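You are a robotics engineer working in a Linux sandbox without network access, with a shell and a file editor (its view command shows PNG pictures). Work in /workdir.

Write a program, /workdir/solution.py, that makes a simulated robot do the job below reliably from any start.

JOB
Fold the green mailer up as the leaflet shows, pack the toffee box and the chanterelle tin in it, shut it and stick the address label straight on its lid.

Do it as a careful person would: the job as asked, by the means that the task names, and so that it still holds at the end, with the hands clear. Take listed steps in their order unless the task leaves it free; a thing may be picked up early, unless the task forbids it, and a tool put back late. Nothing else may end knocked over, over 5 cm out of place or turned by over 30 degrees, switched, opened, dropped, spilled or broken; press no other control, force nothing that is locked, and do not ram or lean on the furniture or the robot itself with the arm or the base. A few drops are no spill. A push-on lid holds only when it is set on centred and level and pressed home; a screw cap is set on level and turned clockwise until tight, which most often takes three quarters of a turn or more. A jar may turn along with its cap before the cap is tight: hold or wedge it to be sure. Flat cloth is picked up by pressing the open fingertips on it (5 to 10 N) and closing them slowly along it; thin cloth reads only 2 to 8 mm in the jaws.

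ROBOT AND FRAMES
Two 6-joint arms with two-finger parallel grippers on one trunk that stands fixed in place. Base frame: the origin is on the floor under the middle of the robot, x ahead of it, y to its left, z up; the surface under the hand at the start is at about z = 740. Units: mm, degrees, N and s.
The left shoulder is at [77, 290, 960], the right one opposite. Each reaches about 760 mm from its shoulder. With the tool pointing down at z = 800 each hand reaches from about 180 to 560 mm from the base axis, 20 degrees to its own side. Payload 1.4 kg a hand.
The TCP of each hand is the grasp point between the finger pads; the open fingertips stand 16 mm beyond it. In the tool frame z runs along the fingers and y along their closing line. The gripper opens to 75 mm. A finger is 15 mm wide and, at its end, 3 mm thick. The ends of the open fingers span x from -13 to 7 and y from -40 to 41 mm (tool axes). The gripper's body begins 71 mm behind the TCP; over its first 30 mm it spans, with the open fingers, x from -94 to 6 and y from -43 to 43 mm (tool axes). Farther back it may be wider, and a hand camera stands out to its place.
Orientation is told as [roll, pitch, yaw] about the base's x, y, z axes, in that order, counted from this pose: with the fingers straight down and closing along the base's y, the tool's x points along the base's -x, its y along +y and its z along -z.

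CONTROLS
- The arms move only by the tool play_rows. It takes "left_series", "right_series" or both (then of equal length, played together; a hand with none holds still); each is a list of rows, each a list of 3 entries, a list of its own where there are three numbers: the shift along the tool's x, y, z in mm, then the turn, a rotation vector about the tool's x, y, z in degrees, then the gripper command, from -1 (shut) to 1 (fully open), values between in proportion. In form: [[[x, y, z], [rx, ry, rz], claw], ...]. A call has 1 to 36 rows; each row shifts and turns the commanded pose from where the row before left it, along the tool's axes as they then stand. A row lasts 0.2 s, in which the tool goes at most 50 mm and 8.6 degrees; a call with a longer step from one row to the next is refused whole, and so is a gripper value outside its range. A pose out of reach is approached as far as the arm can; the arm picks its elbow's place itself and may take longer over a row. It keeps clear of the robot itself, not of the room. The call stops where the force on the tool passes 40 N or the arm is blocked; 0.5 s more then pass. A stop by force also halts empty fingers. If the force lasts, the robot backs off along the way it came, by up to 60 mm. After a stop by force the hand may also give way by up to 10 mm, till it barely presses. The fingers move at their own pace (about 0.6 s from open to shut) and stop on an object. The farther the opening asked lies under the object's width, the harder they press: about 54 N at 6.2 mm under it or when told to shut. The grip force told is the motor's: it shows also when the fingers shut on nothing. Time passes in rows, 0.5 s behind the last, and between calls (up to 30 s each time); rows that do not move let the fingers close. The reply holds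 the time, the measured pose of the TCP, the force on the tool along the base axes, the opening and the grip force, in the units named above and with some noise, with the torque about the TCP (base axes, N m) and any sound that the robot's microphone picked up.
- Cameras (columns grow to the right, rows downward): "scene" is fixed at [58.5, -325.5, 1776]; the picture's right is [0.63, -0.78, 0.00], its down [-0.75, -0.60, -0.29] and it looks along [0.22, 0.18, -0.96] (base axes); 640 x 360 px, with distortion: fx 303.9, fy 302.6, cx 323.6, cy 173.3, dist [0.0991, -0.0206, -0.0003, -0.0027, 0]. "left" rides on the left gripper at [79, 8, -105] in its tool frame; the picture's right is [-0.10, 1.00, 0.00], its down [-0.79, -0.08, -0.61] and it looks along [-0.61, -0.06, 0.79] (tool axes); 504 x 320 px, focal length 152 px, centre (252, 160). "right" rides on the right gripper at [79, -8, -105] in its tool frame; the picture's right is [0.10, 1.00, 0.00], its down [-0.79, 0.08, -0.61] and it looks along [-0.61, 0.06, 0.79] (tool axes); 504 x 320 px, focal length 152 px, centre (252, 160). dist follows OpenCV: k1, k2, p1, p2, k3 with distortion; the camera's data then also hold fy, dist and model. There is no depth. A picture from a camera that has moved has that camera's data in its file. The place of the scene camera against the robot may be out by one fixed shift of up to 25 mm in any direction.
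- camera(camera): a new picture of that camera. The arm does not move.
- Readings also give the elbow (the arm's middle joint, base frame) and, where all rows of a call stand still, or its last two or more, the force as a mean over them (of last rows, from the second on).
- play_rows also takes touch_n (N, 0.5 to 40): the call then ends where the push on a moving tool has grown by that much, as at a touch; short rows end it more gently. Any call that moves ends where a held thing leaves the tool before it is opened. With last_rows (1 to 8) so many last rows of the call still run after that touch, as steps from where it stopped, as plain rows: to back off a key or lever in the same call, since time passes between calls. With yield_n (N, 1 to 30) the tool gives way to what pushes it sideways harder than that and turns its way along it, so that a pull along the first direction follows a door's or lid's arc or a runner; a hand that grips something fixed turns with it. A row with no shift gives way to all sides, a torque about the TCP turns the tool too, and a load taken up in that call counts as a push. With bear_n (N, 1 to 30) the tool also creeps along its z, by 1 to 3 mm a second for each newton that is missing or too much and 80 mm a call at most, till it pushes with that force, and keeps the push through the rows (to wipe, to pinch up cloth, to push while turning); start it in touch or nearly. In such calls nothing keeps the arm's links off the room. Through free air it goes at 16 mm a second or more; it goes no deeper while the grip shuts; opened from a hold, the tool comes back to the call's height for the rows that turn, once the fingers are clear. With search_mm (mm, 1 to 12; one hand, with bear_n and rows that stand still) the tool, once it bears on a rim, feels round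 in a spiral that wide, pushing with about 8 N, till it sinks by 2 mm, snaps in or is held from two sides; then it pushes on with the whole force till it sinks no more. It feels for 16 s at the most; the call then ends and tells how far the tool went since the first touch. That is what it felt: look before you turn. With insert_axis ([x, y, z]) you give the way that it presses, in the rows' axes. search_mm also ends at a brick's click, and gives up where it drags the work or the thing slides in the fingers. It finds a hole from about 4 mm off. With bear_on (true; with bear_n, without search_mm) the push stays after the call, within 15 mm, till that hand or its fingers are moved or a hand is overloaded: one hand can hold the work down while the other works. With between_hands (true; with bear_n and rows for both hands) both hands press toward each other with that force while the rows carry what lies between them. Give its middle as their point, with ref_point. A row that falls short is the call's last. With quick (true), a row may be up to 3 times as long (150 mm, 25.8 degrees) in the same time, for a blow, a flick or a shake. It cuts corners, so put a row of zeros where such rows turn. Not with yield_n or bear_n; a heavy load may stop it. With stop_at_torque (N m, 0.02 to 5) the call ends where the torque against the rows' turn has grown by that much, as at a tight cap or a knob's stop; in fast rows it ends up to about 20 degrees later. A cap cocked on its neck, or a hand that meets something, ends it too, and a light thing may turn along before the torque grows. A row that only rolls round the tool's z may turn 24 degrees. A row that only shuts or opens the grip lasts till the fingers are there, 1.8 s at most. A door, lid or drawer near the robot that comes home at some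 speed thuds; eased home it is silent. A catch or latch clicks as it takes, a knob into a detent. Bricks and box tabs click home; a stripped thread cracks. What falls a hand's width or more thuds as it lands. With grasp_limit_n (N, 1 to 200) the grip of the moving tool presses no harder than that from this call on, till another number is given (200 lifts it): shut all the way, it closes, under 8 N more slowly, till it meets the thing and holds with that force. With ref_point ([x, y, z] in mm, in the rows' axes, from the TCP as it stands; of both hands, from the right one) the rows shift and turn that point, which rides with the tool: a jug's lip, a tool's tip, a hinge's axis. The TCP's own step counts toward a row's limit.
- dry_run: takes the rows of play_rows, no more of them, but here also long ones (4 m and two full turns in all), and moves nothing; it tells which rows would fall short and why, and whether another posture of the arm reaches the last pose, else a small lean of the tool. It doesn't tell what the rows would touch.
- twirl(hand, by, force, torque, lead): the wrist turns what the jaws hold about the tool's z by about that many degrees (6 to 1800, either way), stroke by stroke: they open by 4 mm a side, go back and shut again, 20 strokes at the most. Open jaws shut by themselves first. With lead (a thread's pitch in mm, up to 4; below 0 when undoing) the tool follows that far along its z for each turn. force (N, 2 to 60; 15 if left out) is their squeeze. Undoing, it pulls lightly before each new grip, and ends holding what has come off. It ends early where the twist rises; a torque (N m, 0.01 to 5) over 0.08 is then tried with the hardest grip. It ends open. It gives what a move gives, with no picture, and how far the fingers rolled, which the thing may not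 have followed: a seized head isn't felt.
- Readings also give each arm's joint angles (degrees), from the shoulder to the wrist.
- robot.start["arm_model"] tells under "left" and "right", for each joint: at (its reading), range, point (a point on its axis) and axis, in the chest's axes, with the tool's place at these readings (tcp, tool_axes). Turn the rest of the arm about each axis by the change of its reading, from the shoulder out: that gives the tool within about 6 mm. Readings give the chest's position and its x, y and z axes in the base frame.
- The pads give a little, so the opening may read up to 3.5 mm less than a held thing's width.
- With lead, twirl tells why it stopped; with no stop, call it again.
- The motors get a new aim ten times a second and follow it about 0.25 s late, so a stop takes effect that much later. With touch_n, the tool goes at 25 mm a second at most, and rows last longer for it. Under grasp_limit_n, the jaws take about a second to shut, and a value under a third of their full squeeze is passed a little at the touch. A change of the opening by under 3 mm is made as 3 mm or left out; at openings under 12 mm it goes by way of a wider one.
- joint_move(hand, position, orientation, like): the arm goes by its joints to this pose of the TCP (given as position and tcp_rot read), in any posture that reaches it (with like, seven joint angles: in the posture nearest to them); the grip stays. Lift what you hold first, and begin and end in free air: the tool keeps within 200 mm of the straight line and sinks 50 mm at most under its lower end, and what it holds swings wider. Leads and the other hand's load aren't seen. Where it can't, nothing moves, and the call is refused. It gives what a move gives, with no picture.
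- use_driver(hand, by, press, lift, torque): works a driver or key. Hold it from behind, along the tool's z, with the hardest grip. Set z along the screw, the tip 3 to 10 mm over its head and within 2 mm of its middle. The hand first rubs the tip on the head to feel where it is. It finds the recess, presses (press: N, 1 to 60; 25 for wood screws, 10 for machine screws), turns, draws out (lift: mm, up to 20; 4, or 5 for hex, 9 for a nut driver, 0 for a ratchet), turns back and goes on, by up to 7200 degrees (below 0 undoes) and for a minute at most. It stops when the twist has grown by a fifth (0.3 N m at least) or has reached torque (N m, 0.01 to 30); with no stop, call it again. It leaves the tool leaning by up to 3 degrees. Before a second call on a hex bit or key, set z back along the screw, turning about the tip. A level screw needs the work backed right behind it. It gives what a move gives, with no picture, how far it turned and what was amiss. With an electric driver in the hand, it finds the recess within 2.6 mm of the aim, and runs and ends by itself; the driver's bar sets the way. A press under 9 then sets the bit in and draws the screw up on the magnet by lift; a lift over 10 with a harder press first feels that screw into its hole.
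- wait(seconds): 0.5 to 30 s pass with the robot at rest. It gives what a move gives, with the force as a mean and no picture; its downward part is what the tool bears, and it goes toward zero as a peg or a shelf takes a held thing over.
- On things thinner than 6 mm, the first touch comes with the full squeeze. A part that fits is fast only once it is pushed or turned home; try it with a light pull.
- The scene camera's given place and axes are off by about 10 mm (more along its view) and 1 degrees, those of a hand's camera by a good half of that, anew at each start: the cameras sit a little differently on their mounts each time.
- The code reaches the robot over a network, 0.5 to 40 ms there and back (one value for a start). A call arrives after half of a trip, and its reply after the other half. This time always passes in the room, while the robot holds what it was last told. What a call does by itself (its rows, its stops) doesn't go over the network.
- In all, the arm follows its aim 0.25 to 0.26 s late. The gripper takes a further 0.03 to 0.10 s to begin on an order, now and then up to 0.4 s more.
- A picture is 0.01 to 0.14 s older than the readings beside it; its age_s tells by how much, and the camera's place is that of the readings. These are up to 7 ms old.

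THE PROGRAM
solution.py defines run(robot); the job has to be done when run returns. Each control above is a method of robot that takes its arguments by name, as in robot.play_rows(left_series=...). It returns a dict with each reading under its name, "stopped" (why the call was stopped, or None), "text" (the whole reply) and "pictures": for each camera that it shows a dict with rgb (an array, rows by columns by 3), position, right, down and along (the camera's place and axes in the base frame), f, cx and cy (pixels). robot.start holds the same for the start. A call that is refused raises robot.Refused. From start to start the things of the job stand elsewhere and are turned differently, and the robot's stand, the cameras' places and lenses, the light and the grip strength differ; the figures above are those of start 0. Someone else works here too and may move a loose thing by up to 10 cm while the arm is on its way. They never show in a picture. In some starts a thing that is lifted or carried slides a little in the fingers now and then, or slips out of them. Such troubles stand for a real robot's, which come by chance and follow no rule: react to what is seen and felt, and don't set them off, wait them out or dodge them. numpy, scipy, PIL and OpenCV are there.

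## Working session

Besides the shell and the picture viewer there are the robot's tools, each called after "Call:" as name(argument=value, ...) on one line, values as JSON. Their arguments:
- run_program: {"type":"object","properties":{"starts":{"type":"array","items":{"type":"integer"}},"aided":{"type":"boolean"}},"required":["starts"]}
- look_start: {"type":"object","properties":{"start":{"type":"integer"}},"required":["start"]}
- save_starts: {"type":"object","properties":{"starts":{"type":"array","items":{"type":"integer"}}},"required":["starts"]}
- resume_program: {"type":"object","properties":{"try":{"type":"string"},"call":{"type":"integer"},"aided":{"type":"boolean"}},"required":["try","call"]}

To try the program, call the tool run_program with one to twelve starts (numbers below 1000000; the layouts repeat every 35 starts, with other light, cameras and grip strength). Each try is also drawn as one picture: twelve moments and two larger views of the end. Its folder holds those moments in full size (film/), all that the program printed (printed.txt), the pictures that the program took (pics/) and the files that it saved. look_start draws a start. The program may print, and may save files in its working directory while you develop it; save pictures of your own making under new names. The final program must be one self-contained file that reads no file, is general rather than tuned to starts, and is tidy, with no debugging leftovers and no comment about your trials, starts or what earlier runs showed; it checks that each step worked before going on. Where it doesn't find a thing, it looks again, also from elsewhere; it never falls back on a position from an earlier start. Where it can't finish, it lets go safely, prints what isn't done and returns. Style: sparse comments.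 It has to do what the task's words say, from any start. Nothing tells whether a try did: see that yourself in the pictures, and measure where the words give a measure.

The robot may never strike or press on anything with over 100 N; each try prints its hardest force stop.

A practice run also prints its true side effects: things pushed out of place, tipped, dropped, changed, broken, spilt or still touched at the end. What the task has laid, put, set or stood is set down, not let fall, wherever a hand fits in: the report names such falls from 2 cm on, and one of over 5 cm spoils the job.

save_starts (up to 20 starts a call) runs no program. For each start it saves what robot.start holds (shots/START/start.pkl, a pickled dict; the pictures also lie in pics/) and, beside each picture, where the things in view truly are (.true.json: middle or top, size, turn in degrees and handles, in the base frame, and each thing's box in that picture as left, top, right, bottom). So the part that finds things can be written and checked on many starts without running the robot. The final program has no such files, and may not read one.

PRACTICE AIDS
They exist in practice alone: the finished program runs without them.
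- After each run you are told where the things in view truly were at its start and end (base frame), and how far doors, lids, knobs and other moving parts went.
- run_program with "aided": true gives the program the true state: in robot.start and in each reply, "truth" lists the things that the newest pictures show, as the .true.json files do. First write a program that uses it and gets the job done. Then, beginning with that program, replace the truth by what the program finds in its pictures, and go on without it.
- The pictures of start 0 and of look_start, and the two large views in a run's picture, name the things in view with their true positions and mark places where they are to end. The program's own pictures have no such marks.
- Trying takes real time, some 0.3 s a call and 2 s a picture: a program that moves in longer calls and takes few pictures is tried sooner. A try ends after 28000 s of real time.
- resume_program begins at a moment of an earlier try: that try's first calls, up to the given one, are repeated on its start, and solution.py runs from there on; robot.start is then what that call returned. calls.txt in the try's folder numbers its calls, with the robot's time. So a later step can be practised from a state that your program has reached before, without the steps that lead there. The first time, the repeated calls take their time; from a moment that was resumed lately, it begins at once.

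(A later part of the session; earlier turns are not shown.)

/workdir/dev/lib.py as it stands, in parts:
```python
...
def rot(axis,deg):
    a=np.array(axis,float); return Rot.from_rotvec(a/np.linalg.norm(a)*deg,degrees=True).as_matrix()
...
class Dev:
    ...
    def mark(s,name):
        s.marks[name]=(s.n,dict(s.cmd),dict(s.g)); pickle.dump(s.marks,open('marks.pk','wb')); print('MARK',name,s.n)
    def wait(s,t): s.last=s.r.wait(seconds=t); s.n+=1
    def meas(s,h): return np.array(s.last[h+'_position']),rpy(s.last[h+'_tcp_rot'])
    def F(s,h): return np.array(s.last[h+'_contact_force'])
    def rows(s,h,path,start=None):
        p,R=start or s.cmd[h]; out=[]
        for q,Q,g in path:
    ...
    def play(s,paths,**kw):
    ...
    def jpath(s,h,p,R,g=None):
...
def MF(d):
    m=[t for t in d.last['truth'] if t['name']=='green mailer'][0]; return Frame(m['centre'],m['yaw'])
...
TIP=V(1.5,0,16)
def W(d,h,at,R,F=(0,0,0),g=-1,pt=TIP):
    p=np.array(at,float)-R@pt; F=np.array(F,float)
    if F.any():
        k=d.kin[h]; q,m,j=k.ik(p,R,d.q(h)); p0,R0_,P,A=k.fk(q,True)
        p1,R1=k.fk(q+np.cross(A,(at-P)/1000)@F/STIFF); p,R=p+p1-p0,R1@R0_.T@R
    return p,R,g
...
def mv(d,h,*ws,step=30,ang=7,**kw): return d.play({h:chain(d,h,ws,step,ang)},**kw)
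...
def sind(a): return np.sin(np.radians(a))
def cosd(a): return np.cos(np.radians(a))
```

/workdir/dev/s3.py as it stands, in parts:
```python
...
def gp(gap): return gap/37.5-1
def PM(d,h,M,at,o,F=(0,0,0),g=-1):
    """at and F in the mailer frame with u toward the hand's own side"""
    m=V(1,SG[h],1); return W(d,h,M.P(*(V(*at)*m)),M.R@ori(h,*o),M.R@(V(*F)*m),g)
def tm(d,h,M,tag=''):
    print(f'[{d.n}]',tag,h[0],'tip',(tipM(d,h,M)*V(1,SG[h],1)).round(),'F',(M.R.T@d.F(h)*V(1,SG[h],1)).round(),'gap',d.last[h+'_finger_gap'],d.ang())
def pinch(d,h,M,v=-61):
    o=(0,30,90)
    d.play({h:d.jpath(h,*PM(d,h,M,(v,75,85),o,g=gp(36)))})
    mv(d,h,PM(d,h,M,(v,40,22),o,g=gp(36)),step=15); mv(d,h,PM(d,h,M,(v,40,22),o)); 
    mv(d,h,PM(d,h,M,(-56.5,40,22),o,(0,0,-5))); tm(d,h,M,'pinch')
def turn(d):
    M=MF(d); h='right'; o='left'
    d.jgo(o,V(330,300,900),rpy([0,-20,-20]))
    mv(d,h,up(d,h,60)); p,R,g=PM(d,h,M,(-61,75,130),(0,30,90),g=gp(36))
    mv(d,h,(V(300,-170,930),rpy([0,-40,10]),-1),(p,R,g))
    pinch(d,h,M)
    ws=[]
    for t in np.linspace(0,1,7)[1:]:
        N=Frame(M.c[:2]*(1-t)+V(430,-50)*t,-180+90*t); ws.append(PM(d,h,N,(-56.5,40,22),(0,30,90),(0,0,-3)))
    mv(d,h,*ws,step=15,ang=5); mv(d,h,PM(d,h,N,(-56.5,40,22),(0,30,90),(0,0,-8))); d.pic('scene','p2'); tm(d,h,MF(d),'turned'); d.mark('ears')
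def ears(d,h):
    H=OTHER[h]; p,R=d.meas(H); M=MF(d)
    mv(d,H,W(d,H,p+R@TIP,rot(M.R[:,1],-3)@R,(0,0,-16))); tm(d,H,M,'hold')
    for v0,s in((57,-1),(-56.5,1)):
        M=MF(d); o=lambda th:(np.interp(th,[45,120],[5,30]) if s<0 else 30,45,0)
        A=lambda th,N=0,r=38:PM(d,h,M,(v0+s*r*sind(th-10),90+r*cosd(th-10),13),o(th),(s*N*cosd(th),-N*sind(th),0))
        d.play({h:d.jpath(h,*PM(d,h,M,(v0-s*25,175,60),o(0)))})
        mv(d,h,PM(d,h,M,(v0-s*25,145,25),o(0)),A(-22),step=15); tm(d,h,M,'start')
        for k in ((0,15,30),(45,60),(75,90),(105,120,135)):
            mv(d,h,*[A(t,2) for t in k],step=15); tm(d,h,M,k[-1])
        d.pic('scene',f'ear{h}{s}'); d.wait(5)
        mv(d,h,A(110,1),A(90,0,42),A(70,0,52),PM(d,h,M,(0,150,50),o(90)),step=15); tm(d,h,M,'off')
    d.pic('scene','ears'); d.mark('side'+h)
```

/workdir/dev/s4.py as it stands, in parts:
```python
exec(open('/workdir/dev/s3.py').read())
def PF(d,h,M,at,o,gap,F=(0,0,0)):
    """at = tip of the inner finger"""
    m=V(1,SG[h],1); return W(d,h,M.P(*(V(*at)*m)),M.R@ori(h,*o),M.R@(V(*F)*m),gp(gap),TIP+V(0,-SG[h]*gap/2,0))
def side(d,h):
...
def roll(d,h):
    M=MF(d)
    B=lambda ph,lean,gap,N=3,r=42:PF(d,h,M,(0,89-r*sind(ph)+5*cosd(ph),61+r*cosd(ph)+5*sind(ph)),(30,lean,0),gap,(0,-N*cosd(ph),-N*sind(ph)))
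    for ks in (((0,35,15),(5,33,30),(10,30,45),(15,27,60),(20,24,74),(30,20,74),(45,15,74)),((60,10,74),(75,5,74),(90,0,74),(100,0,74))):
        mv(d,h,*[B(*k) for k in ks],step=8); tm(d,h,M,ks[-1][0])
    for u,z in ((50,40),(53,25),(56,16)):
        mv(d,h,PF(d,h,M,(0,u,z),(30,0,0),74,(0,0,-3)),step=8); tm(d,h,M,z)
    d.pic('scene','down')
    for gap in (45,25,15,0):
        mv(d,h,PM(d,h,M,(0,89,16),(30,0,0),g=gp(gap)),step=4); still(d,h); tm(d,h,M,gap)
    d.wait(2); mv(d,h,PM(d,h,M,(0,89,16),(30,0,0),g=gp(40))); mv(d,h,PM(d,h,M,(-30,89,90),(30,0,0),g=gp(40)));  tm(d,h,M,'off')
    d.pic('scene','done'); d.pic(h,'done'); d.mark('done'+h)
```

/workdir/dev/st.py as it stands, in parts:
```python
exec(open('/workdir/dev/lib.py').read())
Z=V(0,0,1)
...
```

Call:
resume_program(try="036_start10", call=15, aided=true)

```text
start 10: the program ran to its end; ended at 104 s after 23 calls; force stops 0; side effects: none; picture: runs/042_start10/film.png
truly, at the start (base frame, mm): green mailer middle [448.0, 16.0, 741.0], turned -179.0 degrees; toffee box middle [595.0, 214.0, 749.0], turned -37.0 degrees; green mailer inside top [448.0, 12.0, 743.0], turned -179.0 degrees; chanterelle tin middle [458.0, 313.0, 749.0], turned -46.0 degrees; address label middle [569.0, -438.0, 815.0], turned -77.0 degrees; green mailer right back ear middle [334.0, -70.0, 741.0], turned to 0.0 degrees (shut 90.0, open 0.0); green mailer right lid wing middle [345.0, -158.0, 741.0], turned to 0.0 degrees (shut 90.0, open 0.0); green mailer right outer wall middle [324.0, 15.0, 741.0], turned to -0.0 degrees (shut 90.0, open 0.0); green mailer right wall top middle [290.0, 15.0, 741.0], turned to -0.0 degrees (shut 90.0, open 0.0); green mailer right inner wall middle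 [256.0, 14.0, 741.0], turned to -0.0 degrees (shut 90.0, open 0.0); green mailer back wall middle [448.0, -71.0, 741.0], turned to -0.0 degrees (shut 90.0, open 0.0); green mailer lid middle [449.0, -156.0, 741.0], turned to -0.0 degrees (shut 90.0, open 0.0); green mailer right front ear middle [332.0, 101.0, 741.0], turned to -0.0 degrees (shut 90.0, open 0.0); green mailer tuck flap middle [450.0, -238.0, 741.0], turned to -0.0 degrees (shut 90.0, open 0.0); green mailer front wall middle [447.0, 103.0, 741.0], turned to 0.0 degrees (shut 90.0, open 0.0); green mailer left lid wing middle [554.0, -156.0, 741.0], turned to 0.0 degrees (shut 90.0, open 0.0)
truly, at the end (base frame, mm): green mailer middle [448.0, 17.0, 741.0], turned -180.0 degrees; toffee box middle [595.0, 214.0, 749.0], turned -37.0 degrees; green mailer inside top [448.0, 13.0, 743.0], turned -180.0 degrees; chanterelle tin middle [458.0, 313.0, 749.0], turned -46.0 degrees; address label middle [569.0, -438.0, 815.0], turned -77.0 degrees; green mailer lid middle [448.0, -75.0, 845.0], turned to -39.2 degrees (shut 90.0, open 0.0); green mailer front wall middle [447.0, 77.0, 772.0], turned to 83.4 degrees (shut 90.0, open 0.0); green mailer back wall middle [448.0, -39.0, 772.0], turned to 89.6 degrees (shut 90.0, open 0.0); green mailer right back ear middle [340.0, -56.0, 771.0], turned to -40.9 degrees (shut 90.0, open 0.0); green mailer right lid wing middle [344.0, -76.0, 845.0], turned to 0.2 degrees (shut 90.0, open 0.0); green mailer right front ear middle [332.0, 77.0, 770.0], turned to -0.5 degrees (shut 90.0, open 0.0); green mailer tuck flap middle [449.0, -123.0, 910.0], turned to 9.5 degrees (shut 90.0, open 0.0); green mailer right outer wall middle [324.0, 16.0, 742.0], turned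 to 0.1 degrees (shut 90.0, open 0.0); green mailer left lid wing middle [553.0, -74.0, 845.0], turned to 0.1 degrees (shut 90.0, open 0.0); green mailer left back ear middle [557.0, -55.0, 771.0], turned to -40.9 degrees (shut 90.0, open 0.0); green mailer right wall top middle [290.0, 16.0, 742.0], turned to -0.0 degrees (shut 90.0, open 0.0)
truly, parts that move: green mailer right back ear turns from 90 (shut) to 0 (open) degrees: 0 at the start, -73.4 to 0.1 on the way, -40.9 at the end; green mailer right lid wing turns from 90 (shut) to 0 (open) degrees: 0 at the start, 0 to 0.2 on the way, 0.2 at the end; green mailer right outer wall turns from 90 (shut) to 0 (open) degrees: -0 at the start, -0 to 0.1 on the way, 0.1 at the end; green mailer right wall top turns from 90 (shut) to 0 (open) degrees: -0 at the start, -0 to -0 on the way, -0 at the end; green mailer right inner wall turns from 90 (shut) to 0 (open) degrees: -0 at the start, -0 to -0 on the way, -0 at the end; green mailer back wall turns from 90 (shut) to 0 (open) degrees: -0 at the start, -0 to 159.5 on the way, 89.6 at the end; green mailer lid turns from 90 (shut) to 0 (open) degrees: -0 at the start, -71.5 to 13.1 on the way, -39.2 at the end; green mailer right front ear turns from 90 (shut) to 0 (open) degrees: -0 at the start, -0.5 to -0 on the way, -0.5 at the end
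[19] nudge r tip [272.3 -27.6  24.7] lean [28.  0.] F [10. -6.  3.] M[448, 17, 742] -179 t0 fw=83 tf=29
[21] rel r tip [299.7 -29.7  15.7] lean [12. -0.] F [-1.  3. -2.] M[448, 17, 742] -179 t0 fw=83 tf=12
[25] under r tip [277.5 -30.8   2.3] lean [-34.   0.] F [7. 3. 3.] M[448, 17, 741] -179 t0 fw=83 tf=12
[26]  r tip [ 59.  -31.   53.1] lean [-57.  -0.] F [ 3. -1.  2.] M[448, 17, 741] -179 t0 bw=88 fw=83 l=13 tf=13
MARK over 26
[27] 105 r tip [ 48.3 -29.5  41.2] lean [-49.   1.] F [ 7.  2. -1.] M[448, 17, 741] -179 t0 bw=101 fw=83 l=2
[28] 120 r tip [ 42.6 -29.4  35. ] lean [-46.   1.] F [12. -6.  6.] M[448, 17, 741] -179 t0 bw=111 fw=83 l=-11
[29] 135 r tip [ 37.3 -30.1  29.6] lean [-43.   0.] F [15. -2. 11.] M[448, 17, 741] -179 t0 bw=122 fw=83 l=-26
[30] 146 r tip [ 32.  -30.4  25. ] lean [-43.  -0.] F [15.  1. 14.] M[448, 17, 741] -179 t0 bw=136 fw=83 lbe=-1 l=-44 rbe=-1
[31] 155 r tip [ 29.9 -30.9  21. ] lean [-43.  -0.] F [16.  2. 22.] M[448, 17, 741] -179 t0 bw=141 fw=83 lbe=-10 l=-51 rbe=-10
[32] 163 r tip [ 28.5 -32.5  15.7] lean [-43.  -1.] F [22.  3. 31.] M[448, 17, 741] -179 t0 bw=146 fw=83 lbe=-25 l=-58 rbe=-25 tf=7
[34]  r tip [ 25.6 -30.9  12.9] lean [-43.  -0.] F [15.  2. 24.] M[448, 17, 741] -180 t0 bw=160 fw=83 lbe=-73 l=-72 rbe=-73 tf=7
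[35] off r tip [146.3 -30.4  35.2] lean [-55.   0.] F [-0. -5.  2.] M[448, 17, 741] -180 t0 bw=90 fw=83 l=-39 rbe=-41 tf=9
[38]  l tip [ -8.7 -32.3  98.4] lean [15. -0.] F [ 0.  1. -0.] M[448, 17, 741] -180 t0 bw=90 fw=83 lbe=-41 l=-39 rbe=-41 tf=10
MARK turn 38
```

```bash
cd /workdir; python - <<'E'
s=open('dev/s3.py').read()
s=s.replace("""    o=(0,30,90)
""","""    o=(0,40,90)
""").replace("(v,75,85)","(v,80,85)").replace("(v,40,22)","(v,45,29)").replace("(-56.5,40,22),o","(-56.5,45,29),o").replace("(-56.5,40,22),(0,30,90)","(-56.5,45,29),(0,40,90)").replace("(-61,75,130),(0,30,90)","(-61,80,130),(0,40,90)")
a=s.index("        M=MF(d); o=lambda th")
b=s.index("        d.pic('scene',f'ear")
s=s[:a]+'''        M=MF(d); o=lambda th:(np.interp(th,[45,120],[5,30]) if s<0 else 30,np.interp(th,[-40,20],[52,45]),0)
        A=lambda th,N=0,r=38:PM(d,h,M,(v0+s*r*sind(th-10),90+r*cosd(th-10),13),o(th),(s*N*cosd(th),-N*sind(th),0))
        t0=int(min(0,T(d).get(h[0]+('be' if s<0 else 'fe'),0)))-22
        d.play({h:d.jpath(h,*PM(d,h,M,(v0-s*(25-t0*.6),175,50),o(t0)))})
        mv(d,h,A(t0-3,0,70),A(t0),step=15); tm(d,h,M,'start')
        mv(d,h,*[A(t,2) for t in np.linspace(t0+15,142,12)],step=15); tm(d,h,M)
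'''+s[b:]
s=s.replace("d.pic('scene',f'ear{h}{s}'); d.wait(5)","d.wait(6)")
open('dev/s3.py','w').write(s)
s=open('dev/s4.py').read()
s=s.replace("(0,89,16),(30,0,0),g=gp(40))); mv(d,h,PM(d,h,M,(-30,89,90),(30,0,0),g=gp(40)))","(0,85,16),(30,0,0),g=gp(70))); mv(d,h,PM(d,h,M,(-40,85,100),(30,0,0),g=gp(70)))").replace("(45,25,15,0)","(40,20,0)")
open('dev/s4.py','w').write(s)
E
cat > solution.py <<'E'
exec(open('/workdir/dev/s4.py').read())
def run(robot):
    d=Dev(robot,(42,'turn')); turn(d); ears(d,'left'); side(d,'left')
E
```

```text
(no output)
```

Call:
resume_program(try="042_start10", call=38, aided=true)

```text
start 10: the program ran to its end; ended at 188 s after 46 calls; force stops 0; side effects: parcel front is still touched; picture: runs/043_start10/film.png
truly, at the start (base frame, mm): green mailer middle [448.0, 16.0, 741.0], turned -179.0 degrees; toffee box middle [595.0, 214.0, 749.0], turned -37.0 degrees; green mailer inside top [448.0, 12.0, 743.0], turned -179.0 degrees; chanterelle tin middle [458.0, 313.0, 749.0], turned -46.0 degrees; address label middle [569.0, -438.0, 815.0], turned -77.0 degrees; green mailer right back ear middle [334.0, -70.0, 741.0], turned to 0.0 degrees (shut 90.0, open 0.0); green mailer right lid wing middle [345.0, -158.0, 741.0], turned to 0.0 degrees (shut 90.0, open 0.0); green mailer right outer wall middle [324.0, 15.0, 741.0], turned to -0.0 degrees (shut 90.0, open 0.0); green mailer right wall top middle [290.0, 15.0, 741.0], turned to -0.0 degrees (shut 90.0, open 0.0); green mailer right inner wall middle [256.0, 14.0, 741.0], turned to -0.0 degrees (shut 90.0, open 0.0); green mailer back wall middle [448.0, -71.0, 741.0], turned to -0.0 degrees (shut 90.0, open 0.0); green mailer lid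 middle [449.0, -156.0, 741.0], turned to -0.0 degrees (shut 90.0, open 0.0); green mailer right front ear middle [332.0, 101.0, 741.0], turned to -0.0 degrees (shut 90.0, open 0.0); green mailer tuck flap middle [450.0, -238.0, 741.0], turned to -0.0 degrees (shut 90.0, open 0.0); green mailer front wall middle [447.0, 103.0, 741.0], turned to 0.0 degrees (shut 90.0, open 0.0); green mailer left lid wing middle [554.0, -156.0, 741.0], turned to 0.0 degrees (shut 90.0, open 0.0)
truly, at the end (base frame, mm): green mailer middle [437.0, -55.0, 742.0], turned -90.0 degrees; toffee box middle [595.0, 214.0, 749.0], turned -37.0 degrees; green mailer inside top [441.0, -55.0, 743.0], turned -90.0 degrees; chanterelle tin middle [458.0, 313.0, 749.0], turned -46.0 degrees; address label middle [569.0, -438.0, 815.0], turned -77.0 degrees; green mailer front wall middle [378.0, -55.0, 772.0], turned to 85.3 degrees (shut 90.0, open 0.0); green mailer right front ear middle [378.0, -170.0, 771.0], turned to -0.4 degrees (shut 90.0, open 0.0); green mailer left inner wall middle [437.0, 48.0, 807.0], turned to 63.4 degrees (shut 90.0, open 0.0); green mailer left front ear middle [403.0, 38.0, 773.0], turned to 83.7 degrees (shut 90.0, open 0.0); green mailer left wall top middle [437.0, 76.0, 793.0], turned to 43.8 degrees (shut 90.0, open 0.0); green mailer right outer wall middle [437.0, -179.0, 742.0], turned to 0.7 degrees (shut 90.0, open 0.0); green mailer left outer wall middle [437.0, 57.0, 765.0], turned to 51.3 degrees (shut 90.0, open 0.0); green mailer left back ear middle [473.0, 38.0, 774.0], turned to 81.8 degrees (shut 90.0, open 0.0); green mailer back wall middle [498.0, -55.0, 772.0], turned to 82.3 degrees (shut 90.0, open 0.0); green mailer right back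 ear middle [513.0, -164.0, 768.0], turned to -39.6 degrees (shut 90.0, open 0.0); green mailer left lid wing middle [542.0, 49.0, 840.0], turned to 0.1 degrees (shut 90.0, open 0.0)
truly, parts that move: green mailer right back ear turns from 90 (shut) to 0 (open) degrees: 0 at the start, -73.4 to 0.1 on the way, -39.6 at the end; green mailer right lid wing turns from 90 (shut) to 0 (open) degrees: 0 at the start, 0 to 0.2 on the way, 0.2 at the end; green mailer right outer wall turns from 90 (shut) to 0 (open) degrees: -0 at the start, -0 to 2.6 on the way, 0.7 at the end; green mailer right wall top turns from 90 (shut) to 0 (open) degrees: -0 at the start, -0 to 1.2 on the way, 1.2 at the end; green mailer right inner wall turns from 90 (shut) to 0 (open) degrees: -0 at the start, -0 to -0 on the way, -0 at the end; green mailer back wall turns from 90 (shut) to 0 (open) degrees: -0 at the start, -0 to 159.5 on the way, 82.3 at the end; green mailer lid turns from 90 (shut) to 0 (open) degrees: -0 at the start, -71.5 to 13.1 on the way, -39.3 at the end; green mailer right front ear turns from 90 (shut) to 0 (open) degrees: -0 at the start, -0.5 to -0 on the way, -0.4 at the end
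[ 93. 103.  10.] F [ 6. -0. -2.] gap 0.0 M[437, -50, 742] -90 t0 bw=87 fw=85 lbe=-25 low=1 l=-39 rbe=-41
[52]  l tip [33. 64. 16.] F [-4.  2.  1.] gap 0.0 M[437, -50, 742] -90 t0 bw=81 fw=85 lbe=138 low=1 l=-39
[54] off l tip [  2. 150.  48.] F [ 4.  0. -1.] gap 0.0 M[437, -50, 742] -90 t0 bw=81 fw=85 lbe=82 low=1 rbe=-41
[56] start l tip [-75. 121.  12.] F [-1.  2.  3.] gap 0.0 M[437, -50, 742] -90 t0 bw=81 fw=85 lbe=82 lfe=1 low=1 l=-39 rbe=-41
[57]  l tip [-31.  64.  13.] F [2. 1. 1.] gap 0.0 M[437, -50, 742] -90 t0 bw=81 fw=85 lbe=82 lfe=143 low=1 rbe=-41
[59] off l tip [  2. 150.  47.] F [-2. -0. -1.] gap 0.0 M[437, -50, 742] -90 t0 bw=81 fw=85 lbe=82 lfe=84 low=1 rbe=-40
MARK sideleft 60
[62] roll r tip [-58.  46.  34.] F [1. 0. 4.] gap 2.1 M[438, -52, 749] -90 t4 bw=82 fw=86 lfe=84 low=1 rbe=-39 row=3 rwt=1
[63] under l tip [  1. 210.   4.] F [1. 3. 1.] gap 0.0 M[438, -54, 749] -90 t4 bw=82 fw=86 lbe=82 lfe=84 rbe=-39 row=2 rwt=1
[65] 45 l tip [  0. 170.  71.] F [ 1.  0. -2.] gap 0.0 M[437, -56, 742] -90 t0 bw=82 fw=86 lbe=82 lfe=84 liw=15 low=30 lwt=18 row=1 rwt=1
[66] 90 l tip [  2.  94. 106.] F [-2.  2.  0.] gap 0.0 M[437, -56, 742] -90 t0 bw=82 fw=86 lbe=87 lfe=88 liw=13 low=79 lwt=16 row=1 rwt=1
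MARK rollleft 67
[68] 45 l tip [ 3. 93. 87.] F [-3.  2.  1.] gap 73.9 M[437, -56, 741] -90 t0 bw=82 fw=86 lbe=90 lfe=90 liw=20 low=90 lwt=30 l=-39 row=1
[69] 100 l tip [-0. 83. 59.] F [ 0. -0.  3.] gap 74.0 M[437, -56, 741] -90 t0 bw=82 fw=86 lbe=90 lfe=90 liw=34 low=90 lwt=66 l=-39 row=1
[70] 40 l tip [ 0. 87. 41.] F [-1.  0.  3.] gap 74.0 M[437, -56, 741] -90 t0 bw=82 fw=85 lbe=90 lfe=90 liw=53 low=90 lwt=70 rbe=-40 row=1
[71] 25 l tip [-1. 90. 25.] F [0. 0. 2.] gap 74.0 M[437, -56, 741] -90 t0 bw=82 fw=85 lbe=90 lfe=90 liw=66 low=90 lwt=72 rbe=-40 row=1
[72] 16 l tip [-1. 92. 16.] F [-0.  0.  2.] gap 74.0 M[437, -56, 741] -90 t0 bw=83 fw=85 lbe=90 lfe=90 liw=71 low=90 lwt=75 rbe=-40 row=1
[75] 40 l tip [ 1. 85. 18.] F [-2.  0.  2.] gap 40.1 M[437, -56, 742] -90 t0 bw=83 fw=85 lbe=89 lfe=89 liw=80 low=88 lwt=74 rbe=-40 row=1
[77] 20 l tip [ 1. 87. 17.] F [-1.  0.  2.] gap 20.4 M[437, -55, 741] -90 t0 bw=83 fw=85 lbe=89 lfe=89 liw=91 low=89 lwt=76 rbe=-40 row=1
[79] 0 l tip [ 1. 91. 17.] F [-2.  2.  3.] gap 8.5 M[437, -55, 741] -90 t0 bw=83 fw=85 lbe=90 lfe=90 liw=110 low=90 lwt=70 rbe=-40 row=1
[82] off l tip [-39.  84.  99.] F [ 3. -2. -3.] gap 70.1 M[437, -55, 742] -90 t0 bw=82 fw=85 lbe=82 lfe=84 liw=63 low=51 lwt=44 rbe=-40 row=1
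MARK doneleft 84
```

```bash
cd /workdir; python - <<'E'
s=open('dev/s4.py').read()
a=s.index("    for u,z in ((50,40)")
s=s[:a]+'''    mv(d,h,*[PF(d,h,M,(v,u,z),(pi,0,0),74,(0,0,-3)) for v,u,z,pi in ((8,50,45,35),(16,53,32,40),(25,54,25,47))],step=8); tm(d,h,M)
    Q=lambda gap,z=25,F=0,u=89.5:PM(d,h,M,(25,u,z),(48,0,0),(0,0,-F),g=gp(gap))
    mv(d,h,Q(40)); mv(d,h,Q(20)); tm(d,h,M);  mv(d,h,Q(14)); tm(d,h,M); d.pic(h,'pinch'); d.mark('press'+h); press(d,h)
def press(d,h):
    M=MF(d)
    Q=lambda gap,z=25,F=0,u=89.5,le=0:PM(d,h,M,(25,u,z),(48,le,0),(0,0,-F),g=gp(gap))
    for z,F in ((20,0),(15,0),(12,5),(12,12),(12,20),(12,28)):
        mv(d,h,Q(14,z,F),step=3); tm(d,h,M,(z,F))
    mv(d,h,Q(9,12,28),step=3); tm(d,h,M)
    d.pic(h,'press')
    d.wait(2); mv(d,h,Q(70,15,0,85),step=5); mv(d,h,PM(d,h,M,(-40,85,100),(40,0,0),g=gp(70)));  tm(d,h,M,'off')
    d.pic('scene','done'); d.pic(h,'done'); d.mark('done'+h)
'''
open('dev/s4.py','w').write(s)
E
cat > solution.py <<'E'
exec(open('/workdir/dev/s4.py').read())
def run(robot):
    d=Dev(robot,(43,'rollleft')); roll(d,'left')
E
```

```text
(no output)
```

Call:
resume_program(try="043_start10", call=67, aided=true)

```text
start 10: the program ran to its end; ended at 199 s after 20 calls; force stops 0; side effects: parcel front is still touched; picture: runs/044_start10/film.png
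truly, at the start (base frame, mm): green mailer middle [448.0, 16.0, 741.0], turned -179.0 degrees; toffee box middle [595.0, 214.0, 749.0], turned -37.0 degrees; green mailer inside top [448.0, 12.0, 743.0], turned -179.0 degrees; chanterelle tin middle [458.0, 313.0, 749.0], turned -46.0 degrees; address label middle [569.0, -438.0, 815.0], turned -77.0 degrees; green mailer right back ear middle [334.0, -70.0, 741.0], turned to 0.0 degrees (shut 90.0, open 0.0); green mailer right lid wing middle [345.0, -158.0, 741.0], turned to 0.0 degrees (shut 90.0, open 0.0); green mailer right outer wall middle [324.0, 15.0, 741.0], turned to -0.0 degrees (shut 90.0, open 0.0); green mailer right wall top middle [290.0, 15.0, 741.0], turned to -0.0 degrees (shut 90.0, open 0.0); green mailer right inner wall middle [256.0, 14.0, 741.0], turned to -0.0 degrees (shut 90.0, open 0.0); green mailer back wall middle [448.0, -71.0, 741.0], turned to -0.0 degrees (shut 90.0, open 0.0); green mailer lid middle [449.0, -156.0, 741.0], turned to -0.0 degrees (shut 90.0, open 0.0); green mailer right front ear middle [332.0, 101.0, 741.0], turned to -0.0 degrees (shut 90.0, open 0.0); green mailer tuck flap middle [450.0, -238.0, 741.0], turned to -0.0 degrees (shut 90.0, open 0.0); green mailer front wall middle [447.0, 103.0, 741.0], turned to 0.0 degrees (shut 90.0, open 0.0); green mailer left lid wing middle [554.0, -156.0, 741.0], turned to 0.0 degrees (shut 90.0, open 0.0)
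truly, at the end (base frame, mm): green mailer middle [437.0, -55.0, 742.0], turned -90.0 degrees; toffee box middle [595.0, 214.0, 749.0], turned -37.0 degrees; green mailer inside top [441.0, -55.0, 743.0], turned -90.0 degrees; chanterelle tin middle [458.0, 313.0, 749.0], turned -46.0 degrees; address label middle [569.0, -438.0, 815.0], turned -77.0 degrees; green mailer front wall middle [378.0, -55.0, 772.0], turned to 85.3 degrees (shut 90.0, open 0.0); green mailer right front ear middle [378.0, -170.0, 771.0], turned to -0.4 degrees (shut 90.0, open 0.0); green mailer left inner wall middle [437.0, 49.0, 808.0], turned to 62.4 degrees (shut 90.0, open 0.0); green mailer left front ear middle [403.0, 38.0, 773.0], turned to 83.7 degrees (shut 90.0, open 0.0); green mailer left wall top middle [438.0, 77.0, 793.0], turned to 41.7 degrees (shut 90.0, open 0.0); green mailer right outer wall middle [437.0, -179.0, 742.0], turned to 0.8 degrees (shut 90.0, open 0.0); green mailer left outer wall middle [438.0, 58.0, 765.0], turned to 51.1 degrees (shut 90.0, open 0.0); green mailer left back ear middle [473.0, 39.0, 774.0], turned to 81.8 degrees (shut 90.0, open 0.0); green mailer back wall middle [498.0, -55.0, 772.0], turned to 82.6 degrees (shut 90.0, open 0.0); green mailer right back ear middle [513.0, -164.0, 768.0], turned to -39.6 degrees (shut 90.0, open 0.0); green mailer right inner wall middle [437.0, -246.0, 744.0], turned to -0.0 degrees (shut 90.0, open 0.0)
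truly, parts that move: green mailer right back ear turns from 90 (shut) to 0 (open) degrees: 0 at the start, -40.9 to 0 on the way, -39.6 at the end; green mailer right lid wing turns from 90 (shut) to 0 (open) degrees: 0 at the start, 0 to 0.2 on the way, 0.2 at the end; green mailer right outer wall turns from 90 (shut) to 0 (open) degrees: -0 at the start, -0 to 2.6 on the way, 0.8 at the end; green mailer right wall top turns from 90 (shut) to 0 (open) degrees: -0 at the start, -0 to 1.2 on the way, 1.1 at the end; green mailer right inner wall turns from 90 (shut) to 0 (open) degrees: -0 at the start, -0 to -0 on the way, -0 at the end; green mailer back wall turns from 90 (shut) to 0 (open) degrees: -0 at the start, -0 to 89.6 on the way, 82.6 at the end; green mailer lid turns from 90 (shut) to 0 (open) degrees: -0 at the start, -39.3 to -0 on the way, -39.2 at the end; green mailer right front ear turns from 90 (shut) to 0 (open) degrees: -0 at the start, -0.5 to -0 on the way, -0.4 at the end
[68] 45 l tip [ 3. 93. 87.] F [-4.  3.  3.] gap 74.0 M[437, -56, 741] -90 t0 bw=82 fw=86 lfe=90 liw=20 low=90 lwt=30 l=-39 row=1 rwt=1
[69] 100 l tip [-0. 83. 59.] F [-0.  2.  4.] gap 74.0 M[437, -56, 741] -90 t0 bw=82 fw=85 lfe=90 liw=34 low=90 lwt=66 l=-39 row=1 rwt=1
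[70]  l tip [19. 89. 20.] F [-0. -1.  3.] gap 74.0 M[437, -56, 741] -90 t0 bw=82 fw=85 lfe=90 liw=71 low=90 lwt=70 l=-39 row=1 rwt=1
[72]  l tip [23. 87. 25.] F [-1.  2.  2.] gap 20.4 M[437, -55, 741] -90 t0 bw=83 fw=85 lfe=89 liw=92 low=89 lwt=73 l=-39 row=1 rwt=1
[73]  l tip [23. 88. 25.] F [-1.  2.  2.] gap 14.4 M[437, -56, 741] -90 t0 bw=83 fw=85 lfe=89 liw=105 low=89 lwt=68 l=-39 row=1 rwt=1
MARK pressleft 74
[75] (20, 0) l tip [25. 89. 20.] F [-3.  2.  2.] gap 14.3 M[437, -56, 741] -90 t0 bw=83 fw=85 lfe=89 liw=103 low=90 lwt=71 l=-39 row=1 rwt=1
[76] (15, 0) l tip [26. 89. 17.] F [-1. -0.  3.] gap 14.3 M[437, -56, 741] -90 t0 bw=83 fw=85 lfe=89 liw=104 low=90 lwt=71 l=-39 row=1 rwt=1
[77] (12, 5) l tip [25. 89. 13.] F [-2.  1. 11.] gap 14.3 M[437, -55, 741] -90 t0 bw=83 fw=85 lfe=90 liw=103 low=90 lwt=71 l=-39 row=1 rwt=1
[78] (12, 12) l tip [23. 89. 11.] F [-1.  2. 18.] gap 14.2 M[437, -55, 741] -90 t0 bw=83 fw=85 lfe=89 liw=103 low=90 lwt=71 l=-39 row=1 rwt=1
[79] (12, 20) l tip [19. 92.  7.] F [ 0. -0. 24.] gap 14.2 M[437, -55, 742] -90 t0 bw=83 fw=85 lfe=89 liw=103 low=90 lwt=71 l=-39 row=1 rwt=1
[80] (12, 28) l tip [15. 93.  1.] F [ 5. -5. 24.] gap 14.0 M[437, -55, 742] -90 t0 bw=83 fw=85 lfe=89 liw=103 low=90 lwt=71 l=-39 row=1 rwt=1
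[81]  l tip [15. 93.  1.] F [ 4. -0. 26.] gap 12.0 M[437, -55, 741] -90 t0 bw=83 fw=85 lfe=90 liw=106 low=90 lwt=70 l=-39 row=1 rwt=1
[85] off l tip [-39.  86.  99.] F [ 1. -0. -1.] gap 70.2 M[437, -55, 742] -90 t0 bw=83 fw=85 lfe=84 liw=62 low=51 lwt=42 rbe=-40 row=1 rwt=1
MARK doneleft 87
```

```bash
cd /workdir; python dev/view.py last 1.2 2 'pinch_left' 'press_left' 'done_left' 'done_scene@100,0,604,320'
```

```text
/workdir/runs/044_start10 4 (768, 1210, 3)
```

View /tmp/a.png

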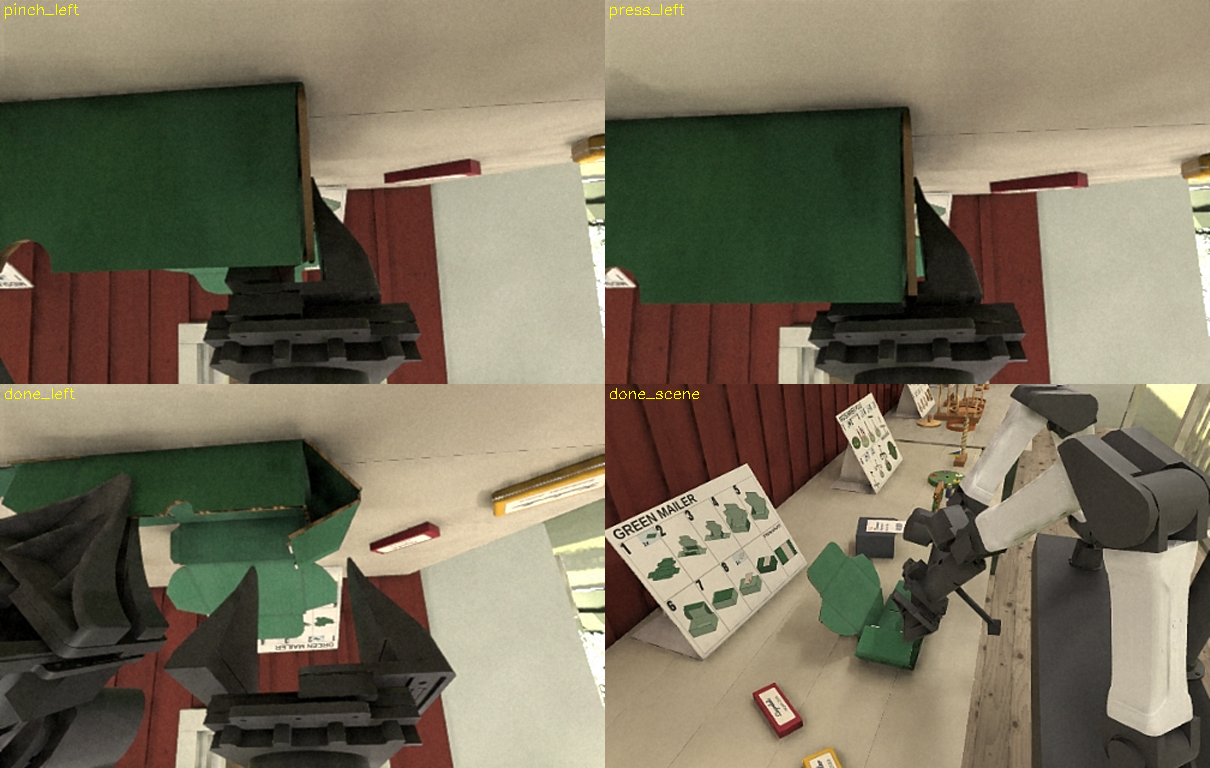

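```bash
cd /workdir; python - <<'E'
s=open('dev/s4.py').read()
a=s.index("    mv(d,h,*[PF(d,h,M,(v,u,z)")
s=s[:a]+'''    mv(d,h,*[PF(d,h,M,(0,u,z),(30,0,0),74,(0,0,-3)) for u,z in ((50,45),(53,32),(54,20))],step=8); tm(d,h,M)
    Q=lambda gap,z=20,F=0,u=89.5:PM(d,h,M,(0,u,z),(30,0,0),(0,0,-F),g=gp(gap))
    mv(d,h,Q(40)); d.mark('press'+h); press(d,h)
def press(d,h):
    M=MF(d)
    Q=lambda gap,z=20,F=0,u=89.5:PM(d,h,M,(0,u,z),(30,0,0),(0,0,-F),g=gp(gap))
    for gap in (24,18,14,10,0): mv(d,h,Q(gap)); tm(d,h,M)
    d.wait(2); mv(d,h,Q(70,20,0,85),step=5); mv(d,h,PM(d,h,M,(-40,85,100),(30,0,0),g=gp(70)));  tm(d,h,M,'off')
    d.pic('scene','done'); d.mark('done'+h)
'''
open('dev/s4.py','w').write(s)
E
cat > solution.py <<'E'
exec(open('/workdir/dev/s4.py').read())
def run(robot):
    d=Dev(robot,(43,'sideleft')); M=MF(d); h='left'; H='right'; o=(0,55,0)
    p,R=d.meas(H); c=M.P(-56.5,0,0); r=rot(M.R[:,1],4.5)
    mv(d,H,W(d,H,c+r@(p+R@TIP-c),r@R,(0,0,-14))); tm(d,H,M)
    mv(d,h,PM(d,h,M,(85,160,45),o),PM(d,h,M,(85,78,30),o),PM(d,h,M,(68,78,30),o),step=15); tm(d,h,M)
    mv(d,h,PM(d,h,M,(64,78,30),o,(-5,0,0))); tm(d,h,M); d.wait(3)
    mv(d,h,PM(d,h,M,(85,78,30),o),PM(d,h,M,(85,170,45),o),step=10); tm(d,h,M)
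    side(d,h)
E
```

```text
(no output)
```

Call:
resume_program(try="043_start10", call=60, aided=true)

```text
start 10: the program ran to its end; ended at 200 s after 25 calls; force stops 1, the hardest at 40 N; side effects: parcel front is still touched; picture: runs/045_start10/film.png
truly, at the start (base frame, mm): green mailer middle [448.0, 16.0, 741.0], turned -179.0 degrees; toffee box middle [595.0, 214.0, 749.0], turned -37.0 degrees; green mailer inside top [448.0, 12.0, 743.0], turned -179.0 degrees; chanterelle tin middle [458.0, 313.0, 749.0], turned -46.0 degrees; address label middle [569.0, -438.0, 815.0], turned -77.0 degrees; green mailer right back ear middle [334.0, -70.0, 741.0], turned to 0.0 degrees (shut 90.0, open 0.0); green mailer right lid wing middle [345.0, -158.0, 741.0], turned to 0.0 degrees (shut 90.0, open 0.0); green mailer right outer wall middle [324.0, 15.0, 741.0], turned to -0.0 degrees (shut 90.0, open 0.0); green mailer right wall top middle [290.0, 15.0, 741.0], turned to -0.0 degrees (shut 90.0, open 0.0); green mailer right inner wall middle [256.0, 14.0, 741.0], turned to -0.0 degrees (shut 90.0, open 0.0); green mailer back wall middle [448.0, -71.0, 741.0], turned to -0.0 degrees (shut 90.0, open 0.0); green mailer lid middle [449.0, -156.0, 741.0], turned to -0.0 degrees (shut 90.0, open 0.0); green mailer right front ear middle [332.0, 101.0, 741.0], turned to -0.0 degrees (shut 90.0, open 0.0); green mailer tuck flap middle [450.0, -238.0, 741.0], turned to -0.0 degrees (shut 90.0, open 0.0); green mailer front wall middle [447.0, 103.0, 741.0], turned to 0.0 degrees (shut 90.0, open 0.0); green mailer left lid wing middle [554.0, -156.0, 741.0], turned to 0.0 degrees (shut 90.0, open 0.0)
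truly, at the end (base frame, mm): green mailer middle [440.0, -54.0, 742.0], turned -90.0 degrees; toffee box middle [595.0, 214.0, 749.0], turned -37.0 degrees; green mailer inside top [444.0, -54.0, 743.0], turned -90.0 degrees; chanterelle tin middle [458.0, 313.0, 749.0], turned -46.0 degrees; address label middle [569.0, -438.0, 815.0], turned -77.0 degrees; green mailer front wall middle [383.0, -54.0, 772.0], turned to 89.5 degrees (shut 90.0, open 0.0); green mailer right front ear middle [384.0, -169.0, 771.0], turned to -0.5 degrees (shut 90.0, open 0.0); green mailer left wall top middle [440.0, 36.0, 803.0], turned to 78.5 degrees (shut 90.0, open 0.0); green mailer left front ear middle [408.0, 36.0, 771.0], turned to 89.5 degrees (shut 90.0, open 0.0); green mailer left inner wall middle [440.0, 32.0, 774.0], turned to 100.7 degrees (shut 90.0, open 0.0); green mailer left outer wall middle [440.0, 39.0, 772.0], turned to 89.6 degrees (shut 90.0, open 0.0); green mailer right outer wall middle [441.0, -178.0, 742.0], turned to 0.8 degrees (shut 90.0, open 0.0); green mailer left back ear middle [474.0, 36.0, 773.0], turned to 89.5 degrees (shut 90.0, open 0.0); green mailer back wall middle [500.0, -54.0, 772.0], turned to 84.3 degrees (shut 90.0, open 0.0); green mailer right back ear middle [516.0, -163.0, 769.0], turned to -39.3 degrees (shut 90.0, open 0.0); green mailer left lid wing middle [541.0, 51.0, 842.0], turned to -0.2 degrees (shut 90.0, open 0.0)
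truly, parts that move: green mailer right back ear turns from 90 (shut) to 0 (open) degrees: 0 at the start, -40.9 to 0 on the way, -39.3 at the end; green mailer right lid wing turns from 90 (shut) to 0 (open) degrees: 0 at the start, 0 to 0.2 on the way, 0.2 at the end; green mailer right outer wall turns from 90 (shut) to 0 (open) degrees: -0 at the start, -0 to 2.7 on the way, 0.8 at the end; green mailer right wall top turns from 90 (shut) to 0 (open) degrees: -0 at the start, -0 to 1.2 on the way, 1.1 at the end; green mailer right inner wall turns from 90 (shut) to 0 (open) degrees: -0 at the start, -0 to -0 on the way, -0 at the end; green mailer back wall turns from 90 (shut) to 0 (open) degrees: -0 at the start, -0 to 92.5 on the way, 84.3 at the end; green mailer lid turns from 90 (shut) to 0 (open) degrees: -0 at the start, -46.2 to -0 on the way, -39 at the end; green mailer right front ear turns from 90 (shut) to 0 (open) degrees: -0 at the start, -0.5 to -0 on the way, -0.5 at the end
[61]  r tip [-58.  44.  27.] F [ 0.  1. 16.] gap 2.1 M[437, -50, 742] -90 t0 bw=81 fw=90 lfe=84 low=1 rbe=-40
[62]  l tip [74. 80. 33.] F [9. 7. 0.] gap 0.0 M[439, -52, 741] -91 t0 bw=92 fw=90 lfe=84 llw=-3 l=-46
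[63]  l tip [62. 79. 32.] F [-1.  6.  2.] gap 0.0 M[438, -52, 742] -91 t0 bw=92 fw=90 lfe=84 llw=-2 l=-43
[65]  l tip [ 86. 171.  44.] F [ 4.  0. -1.] gap 0.0 M[439, -53, 742] -92 t0 bw=82 fw=90 lfe=84 rbe=-40
[67] roll r tip [-56.  44.  34.] F [-1.  0.  3.] gap 2.1 M[439, -53, 749] -91 t4 bw=83 fw=91 lfe=84 rbe=-39 row=3 rwt=1
[68] under l tip [  3. 213.   3.] F [0. 4. 1.] gap 0.0 M[440, -55, 748] -91 t4 bw=83 fw=91 lfe=84 rbe=-39 row=3 rwt=1
[70] 45 l tip [  3. 170.  72.] F [ 5.  1. -2.] gap 0.0 M[439, -56, 741] -91 t0 bw=83 fw=90 lfe=84 liw=13 low=30 lwt=20 rbe=-39 row=1 rwt=1
[71] 90 l tip [  0.  92. 106.] F [ 2. -1. -0.] gap 0.0 M[439, -56, 742] -91 t0 bw=82 fw=90 lfe=89 liw=11 low=81 lwt=16 rbe=-39 row=1 rwt=1
MARK rollleft 72
[73] 45 l tip [ 2. 94. 88.] F [-4.  4.  2.] gap 74.0 M[439, -56, 741] -91 t0 bw=82 fw=90 lfe=90 liw=18 low=90 lwt=31 rbe=-39 row=1 rwt=1
[74] 100 l tip [ 0. 83. 58.] F [-3.  4.  2.] gap 74.0 M[439, -56, 741] -91 t0 bw=82 fw=90 lfe=90 liw=26 low=90 lwt=74 l=-39 row=1 rwt=1
[75]  l tip [-1. 88. 20.] F [-2.  2.  2.] gap 74.1 M[439, -56, 741] -91 t0 bw=83 fw=90 lfe=90 liw=55 low=90 lwt=85 rbe=-39 row=1 rwt=1
MARK pressleft 76
[77]  l tip [ 1. 85. 21.] F [ 1. -1. -0.] gap 24.4 M[439, -56, 742] -91 t0 bw=84 fw=90 lfe=89 liw=72 low=89 lwt=89 rbe=-39 row=1 rwt=1
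[78]  l tip [ 0. 88. 22.] F [ 1. -2.  2.] gap 17.5 M[439, -56, 741] -91 t0 bw=84 fw=90 lfe=90 liw=90 low=90 lwt=78 rbe=-39 row=1 rwt=1
  > 79 ['stopped in row 1 (right hand): the force on the tool passed its limit at 40 N (the readings are from after the stop); the commanded pose is now the measured one']
[79]  l tip [-0. 92. 22.] F [-2.  2. -0.] gap 14.1 M[440, -52, 743] -90 t1 bw=84 fw=89 lfe=90 liw=104 low=90 lwt=75 rbe=-39 row=1 rwt=1
[80]  l tip [-0. 92. 20.] F [0. 1. 3.] gap 10.3 M[440, -54, 742] -90 t0 bw=84 fw=89 lfe=90 liw=102 low=90 lwt=78 rbe=-39 row=1 rwt=1
[81]  l tip [-0. 92. 20.] F [-2.  1.  2.] gap 8.6 M[440, -54, 742] -90 t0 bw=84 fw=89 lfe=90 liw=102 low=90 lwt=79 rbe=-39 row=1 rwt=1
[84] off l tip [-41.  85. 100.] F [ 4. -2. -3.] gap 69.8 M[440, -54, 742] -90 t0 bw=84 fw=90 lfe=90 liw=101 low=90 lwt=78 rbe=-39 row=1 rwt=1
MARK doneleft 85
```

```bash
cd /workdir; python - <<'E'
import pickle,glob
L=pickle.load(open(glob.glob('runs/045*/log.pk')[0],'rb'))
print([k for k in L[0]])
for r in L[-8:]: print({k:r[k] for k in r if k in('clock','left_contact_force','right_contact_force','right_torque','left_grasp_force','stopped') or 'sound' in k or 'hear' in k})
E
grep -ri "click\|sound" runs/045*/calls.txt runs/045*/printed.txt | head; tail -12 runs/045*/calls.txt
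```

```text
['stopped', 'clock', 'left_position', 'left_tcp_rot', 'left_contact_force', 'left_torque', 'left_finger_gap', 'left_grasp_force', 'left_joint angles', 'left_elbow', 'right_position', 'right_tcp_rot', 'right_contact_force', 'right_torque', 'right_finger_gap', 'right_grasp_force', 'right_joint angles', 'right_elbow', "right joints allow a turn about the tool's z of", 'chest position', 'chest axes', 'cmd']
{'stopped': None, 'clock': 183.5, 'left_contact_force': [2.5, -2.4, -0.4], 'left_grasp_force': 0.2, 'right_contact_force': [0.6, -4.4, 15.6], 'right_torque': [0.29, -0.02, -0.1]}
{'stopped': None, 'clock': 189.0, 'left_contact_force': [1.1, -1.3, -0.3], 'left_grasp_force': 1.1, 'right_contact_force': [0.6, -3.4, 15.8], 'right_torque': [0.3, -0.01, -0.13]}
{'stopped': None, 'clock': 190.5, 'left_contact_force': [0.7, -1.8, 1.6], 'left_grasp_force': 7.6, 'right_contact_force': [0.1, -2.8, 16.1], 'right_torque': [0.29, -0.05, -0.13]}
{'stopped': 'stopped in row 1 (right hand): the force on the tool passed its limit at 40 N (the readings are from after the stop); the commanded pose is now the measured one', 'clock': 192.1, 'left_contact_force': [-1.8, 2.2, -0.2], 'left_grasp_force': 0.1, 'right_contact_force': [-3.8, -1.1, 1.8], 'right_torque': [-0.02, -0.09, 0.02]}
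{'stopped': None, 'clock': 193.3, 'left_contact_force': [0.5, 0.5, 3.1], 'left_grasp_force': 1.5, 'right_contact_force': [-2.7, -0.8, 3.2], 'right_torque': [0.18, -0.12, -0.03]}
{'stopped': None, 'clock': 194.8, 'left_contact_force': [-1.7, 0.7, 2.2], 'left_grasp_force': 53.4, 'right_contact_force': [-2.8, -0.6, 2.7], 'right_torque': [0.08, -0.05, -0.01]}
{'stopped': None, 'clock': 198.5, 'left_contact_force': [-1.0, 0.8, 0.2], 'left_grasp_force': 0.1, 'right_contact_force': [-2.2, -1.3, 1.6], 'right_torque': [0.17, -0.11, -0.02]}
{'stopped': None, 'clock': 199.6, 'left_contact_force': [3.5, -2.4, -2.7], 'left_grasp_force': 0.1, 'right_contact_force': [-1.3, -2.1, 2.7], 'right_torque': [0.18, -0.06, -0.02]}
74 181.1 s play_rows
75 182.8 s play_rows
76 183.5 s play_rows
77 189.0 s play_rows
78 190.5 s play_rows
79 192.1 s play_rows
80 193.3 s play_rows
81 194.8 s play_rows
82 197.3 s wait
83 198.5 s play_rows
84 199.6 s play_rows
85 199.7 s camera
```

```bash
cd /workdir
python - <<'E'
s=open('dev/s3.py').read()
s=s.replace("""    H=OTHER[h]; p,R=d.meas(H); M=MF(d)
    mv(d,H,W(d,H,p+R@TIP,rot(M.R[:,1],-3)@R,(0,0,-16))); tm(d,H,M,'hold')
""","")
open('dev/s3.py','w').write(s)
s=open('dev/lib.py').read()
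s=s.replace("def wait(s,t): s.last=s.r.wait(seconds=t); s.n+=1","""def wait(s,t):
        s.last=s.r.wait(seconds=t); s.n+=1
        for l in s.last['text'].split('\\n'):
            if not l.startswith(('clock','left','right','chest','stops so far')): print('  w>',l[:200])""")
open('dev/lib.py','w').write(s)
E
cat > solution.py <<'E'
exec(open('/workdir/dev/s4.py').read())
def run(robot):
    d=Dev(robot,(45,'doneleft')); M=MF(d); h='left'; H='right'; o=(25,0,0)
    mv(d,h,PM(d,h,M,(-10,89.5,85),o)); mv(d,h,PM(d,h,M,(-10,89.5,64),o),step=8)
    for F in (10,22): mv(d,h,PM(d,h,M,(-10,89.5,64),o,(0,0,-F))); tm(d,h,M,F)
    mv(d,h,PM(d,h,M,(-10,89.5,85),o)); tm(d,h,M)
    o=(30,0,0)
    mv(d,h,PM(d,h,M,(-10,89.5,85),o,g=gp(45))); mv(d,h,PM(d,h,M,(0,89.5,25),o,g=gp(45)),step=15)
    mv(d,H,(*d.cmd[H][:2],gp(36))); mv(d,H,PM(d,H,M,(-60,90,95),(0,40,90),g=gp(36)),step=15)
    mv(d,h,PM(d,h,M,(0,89.5,25),o)); mv(d,h,PM(d,h,M,(0,89.5,25),o,(0,0,-14))); tm(d,h,M)
    d.play({H:d.jpath(H,*PM(d,H,M,(0,190,90),(10,45,0)))})
    ears(d,H); side(d,H)
E
```

```text
(no output)
```

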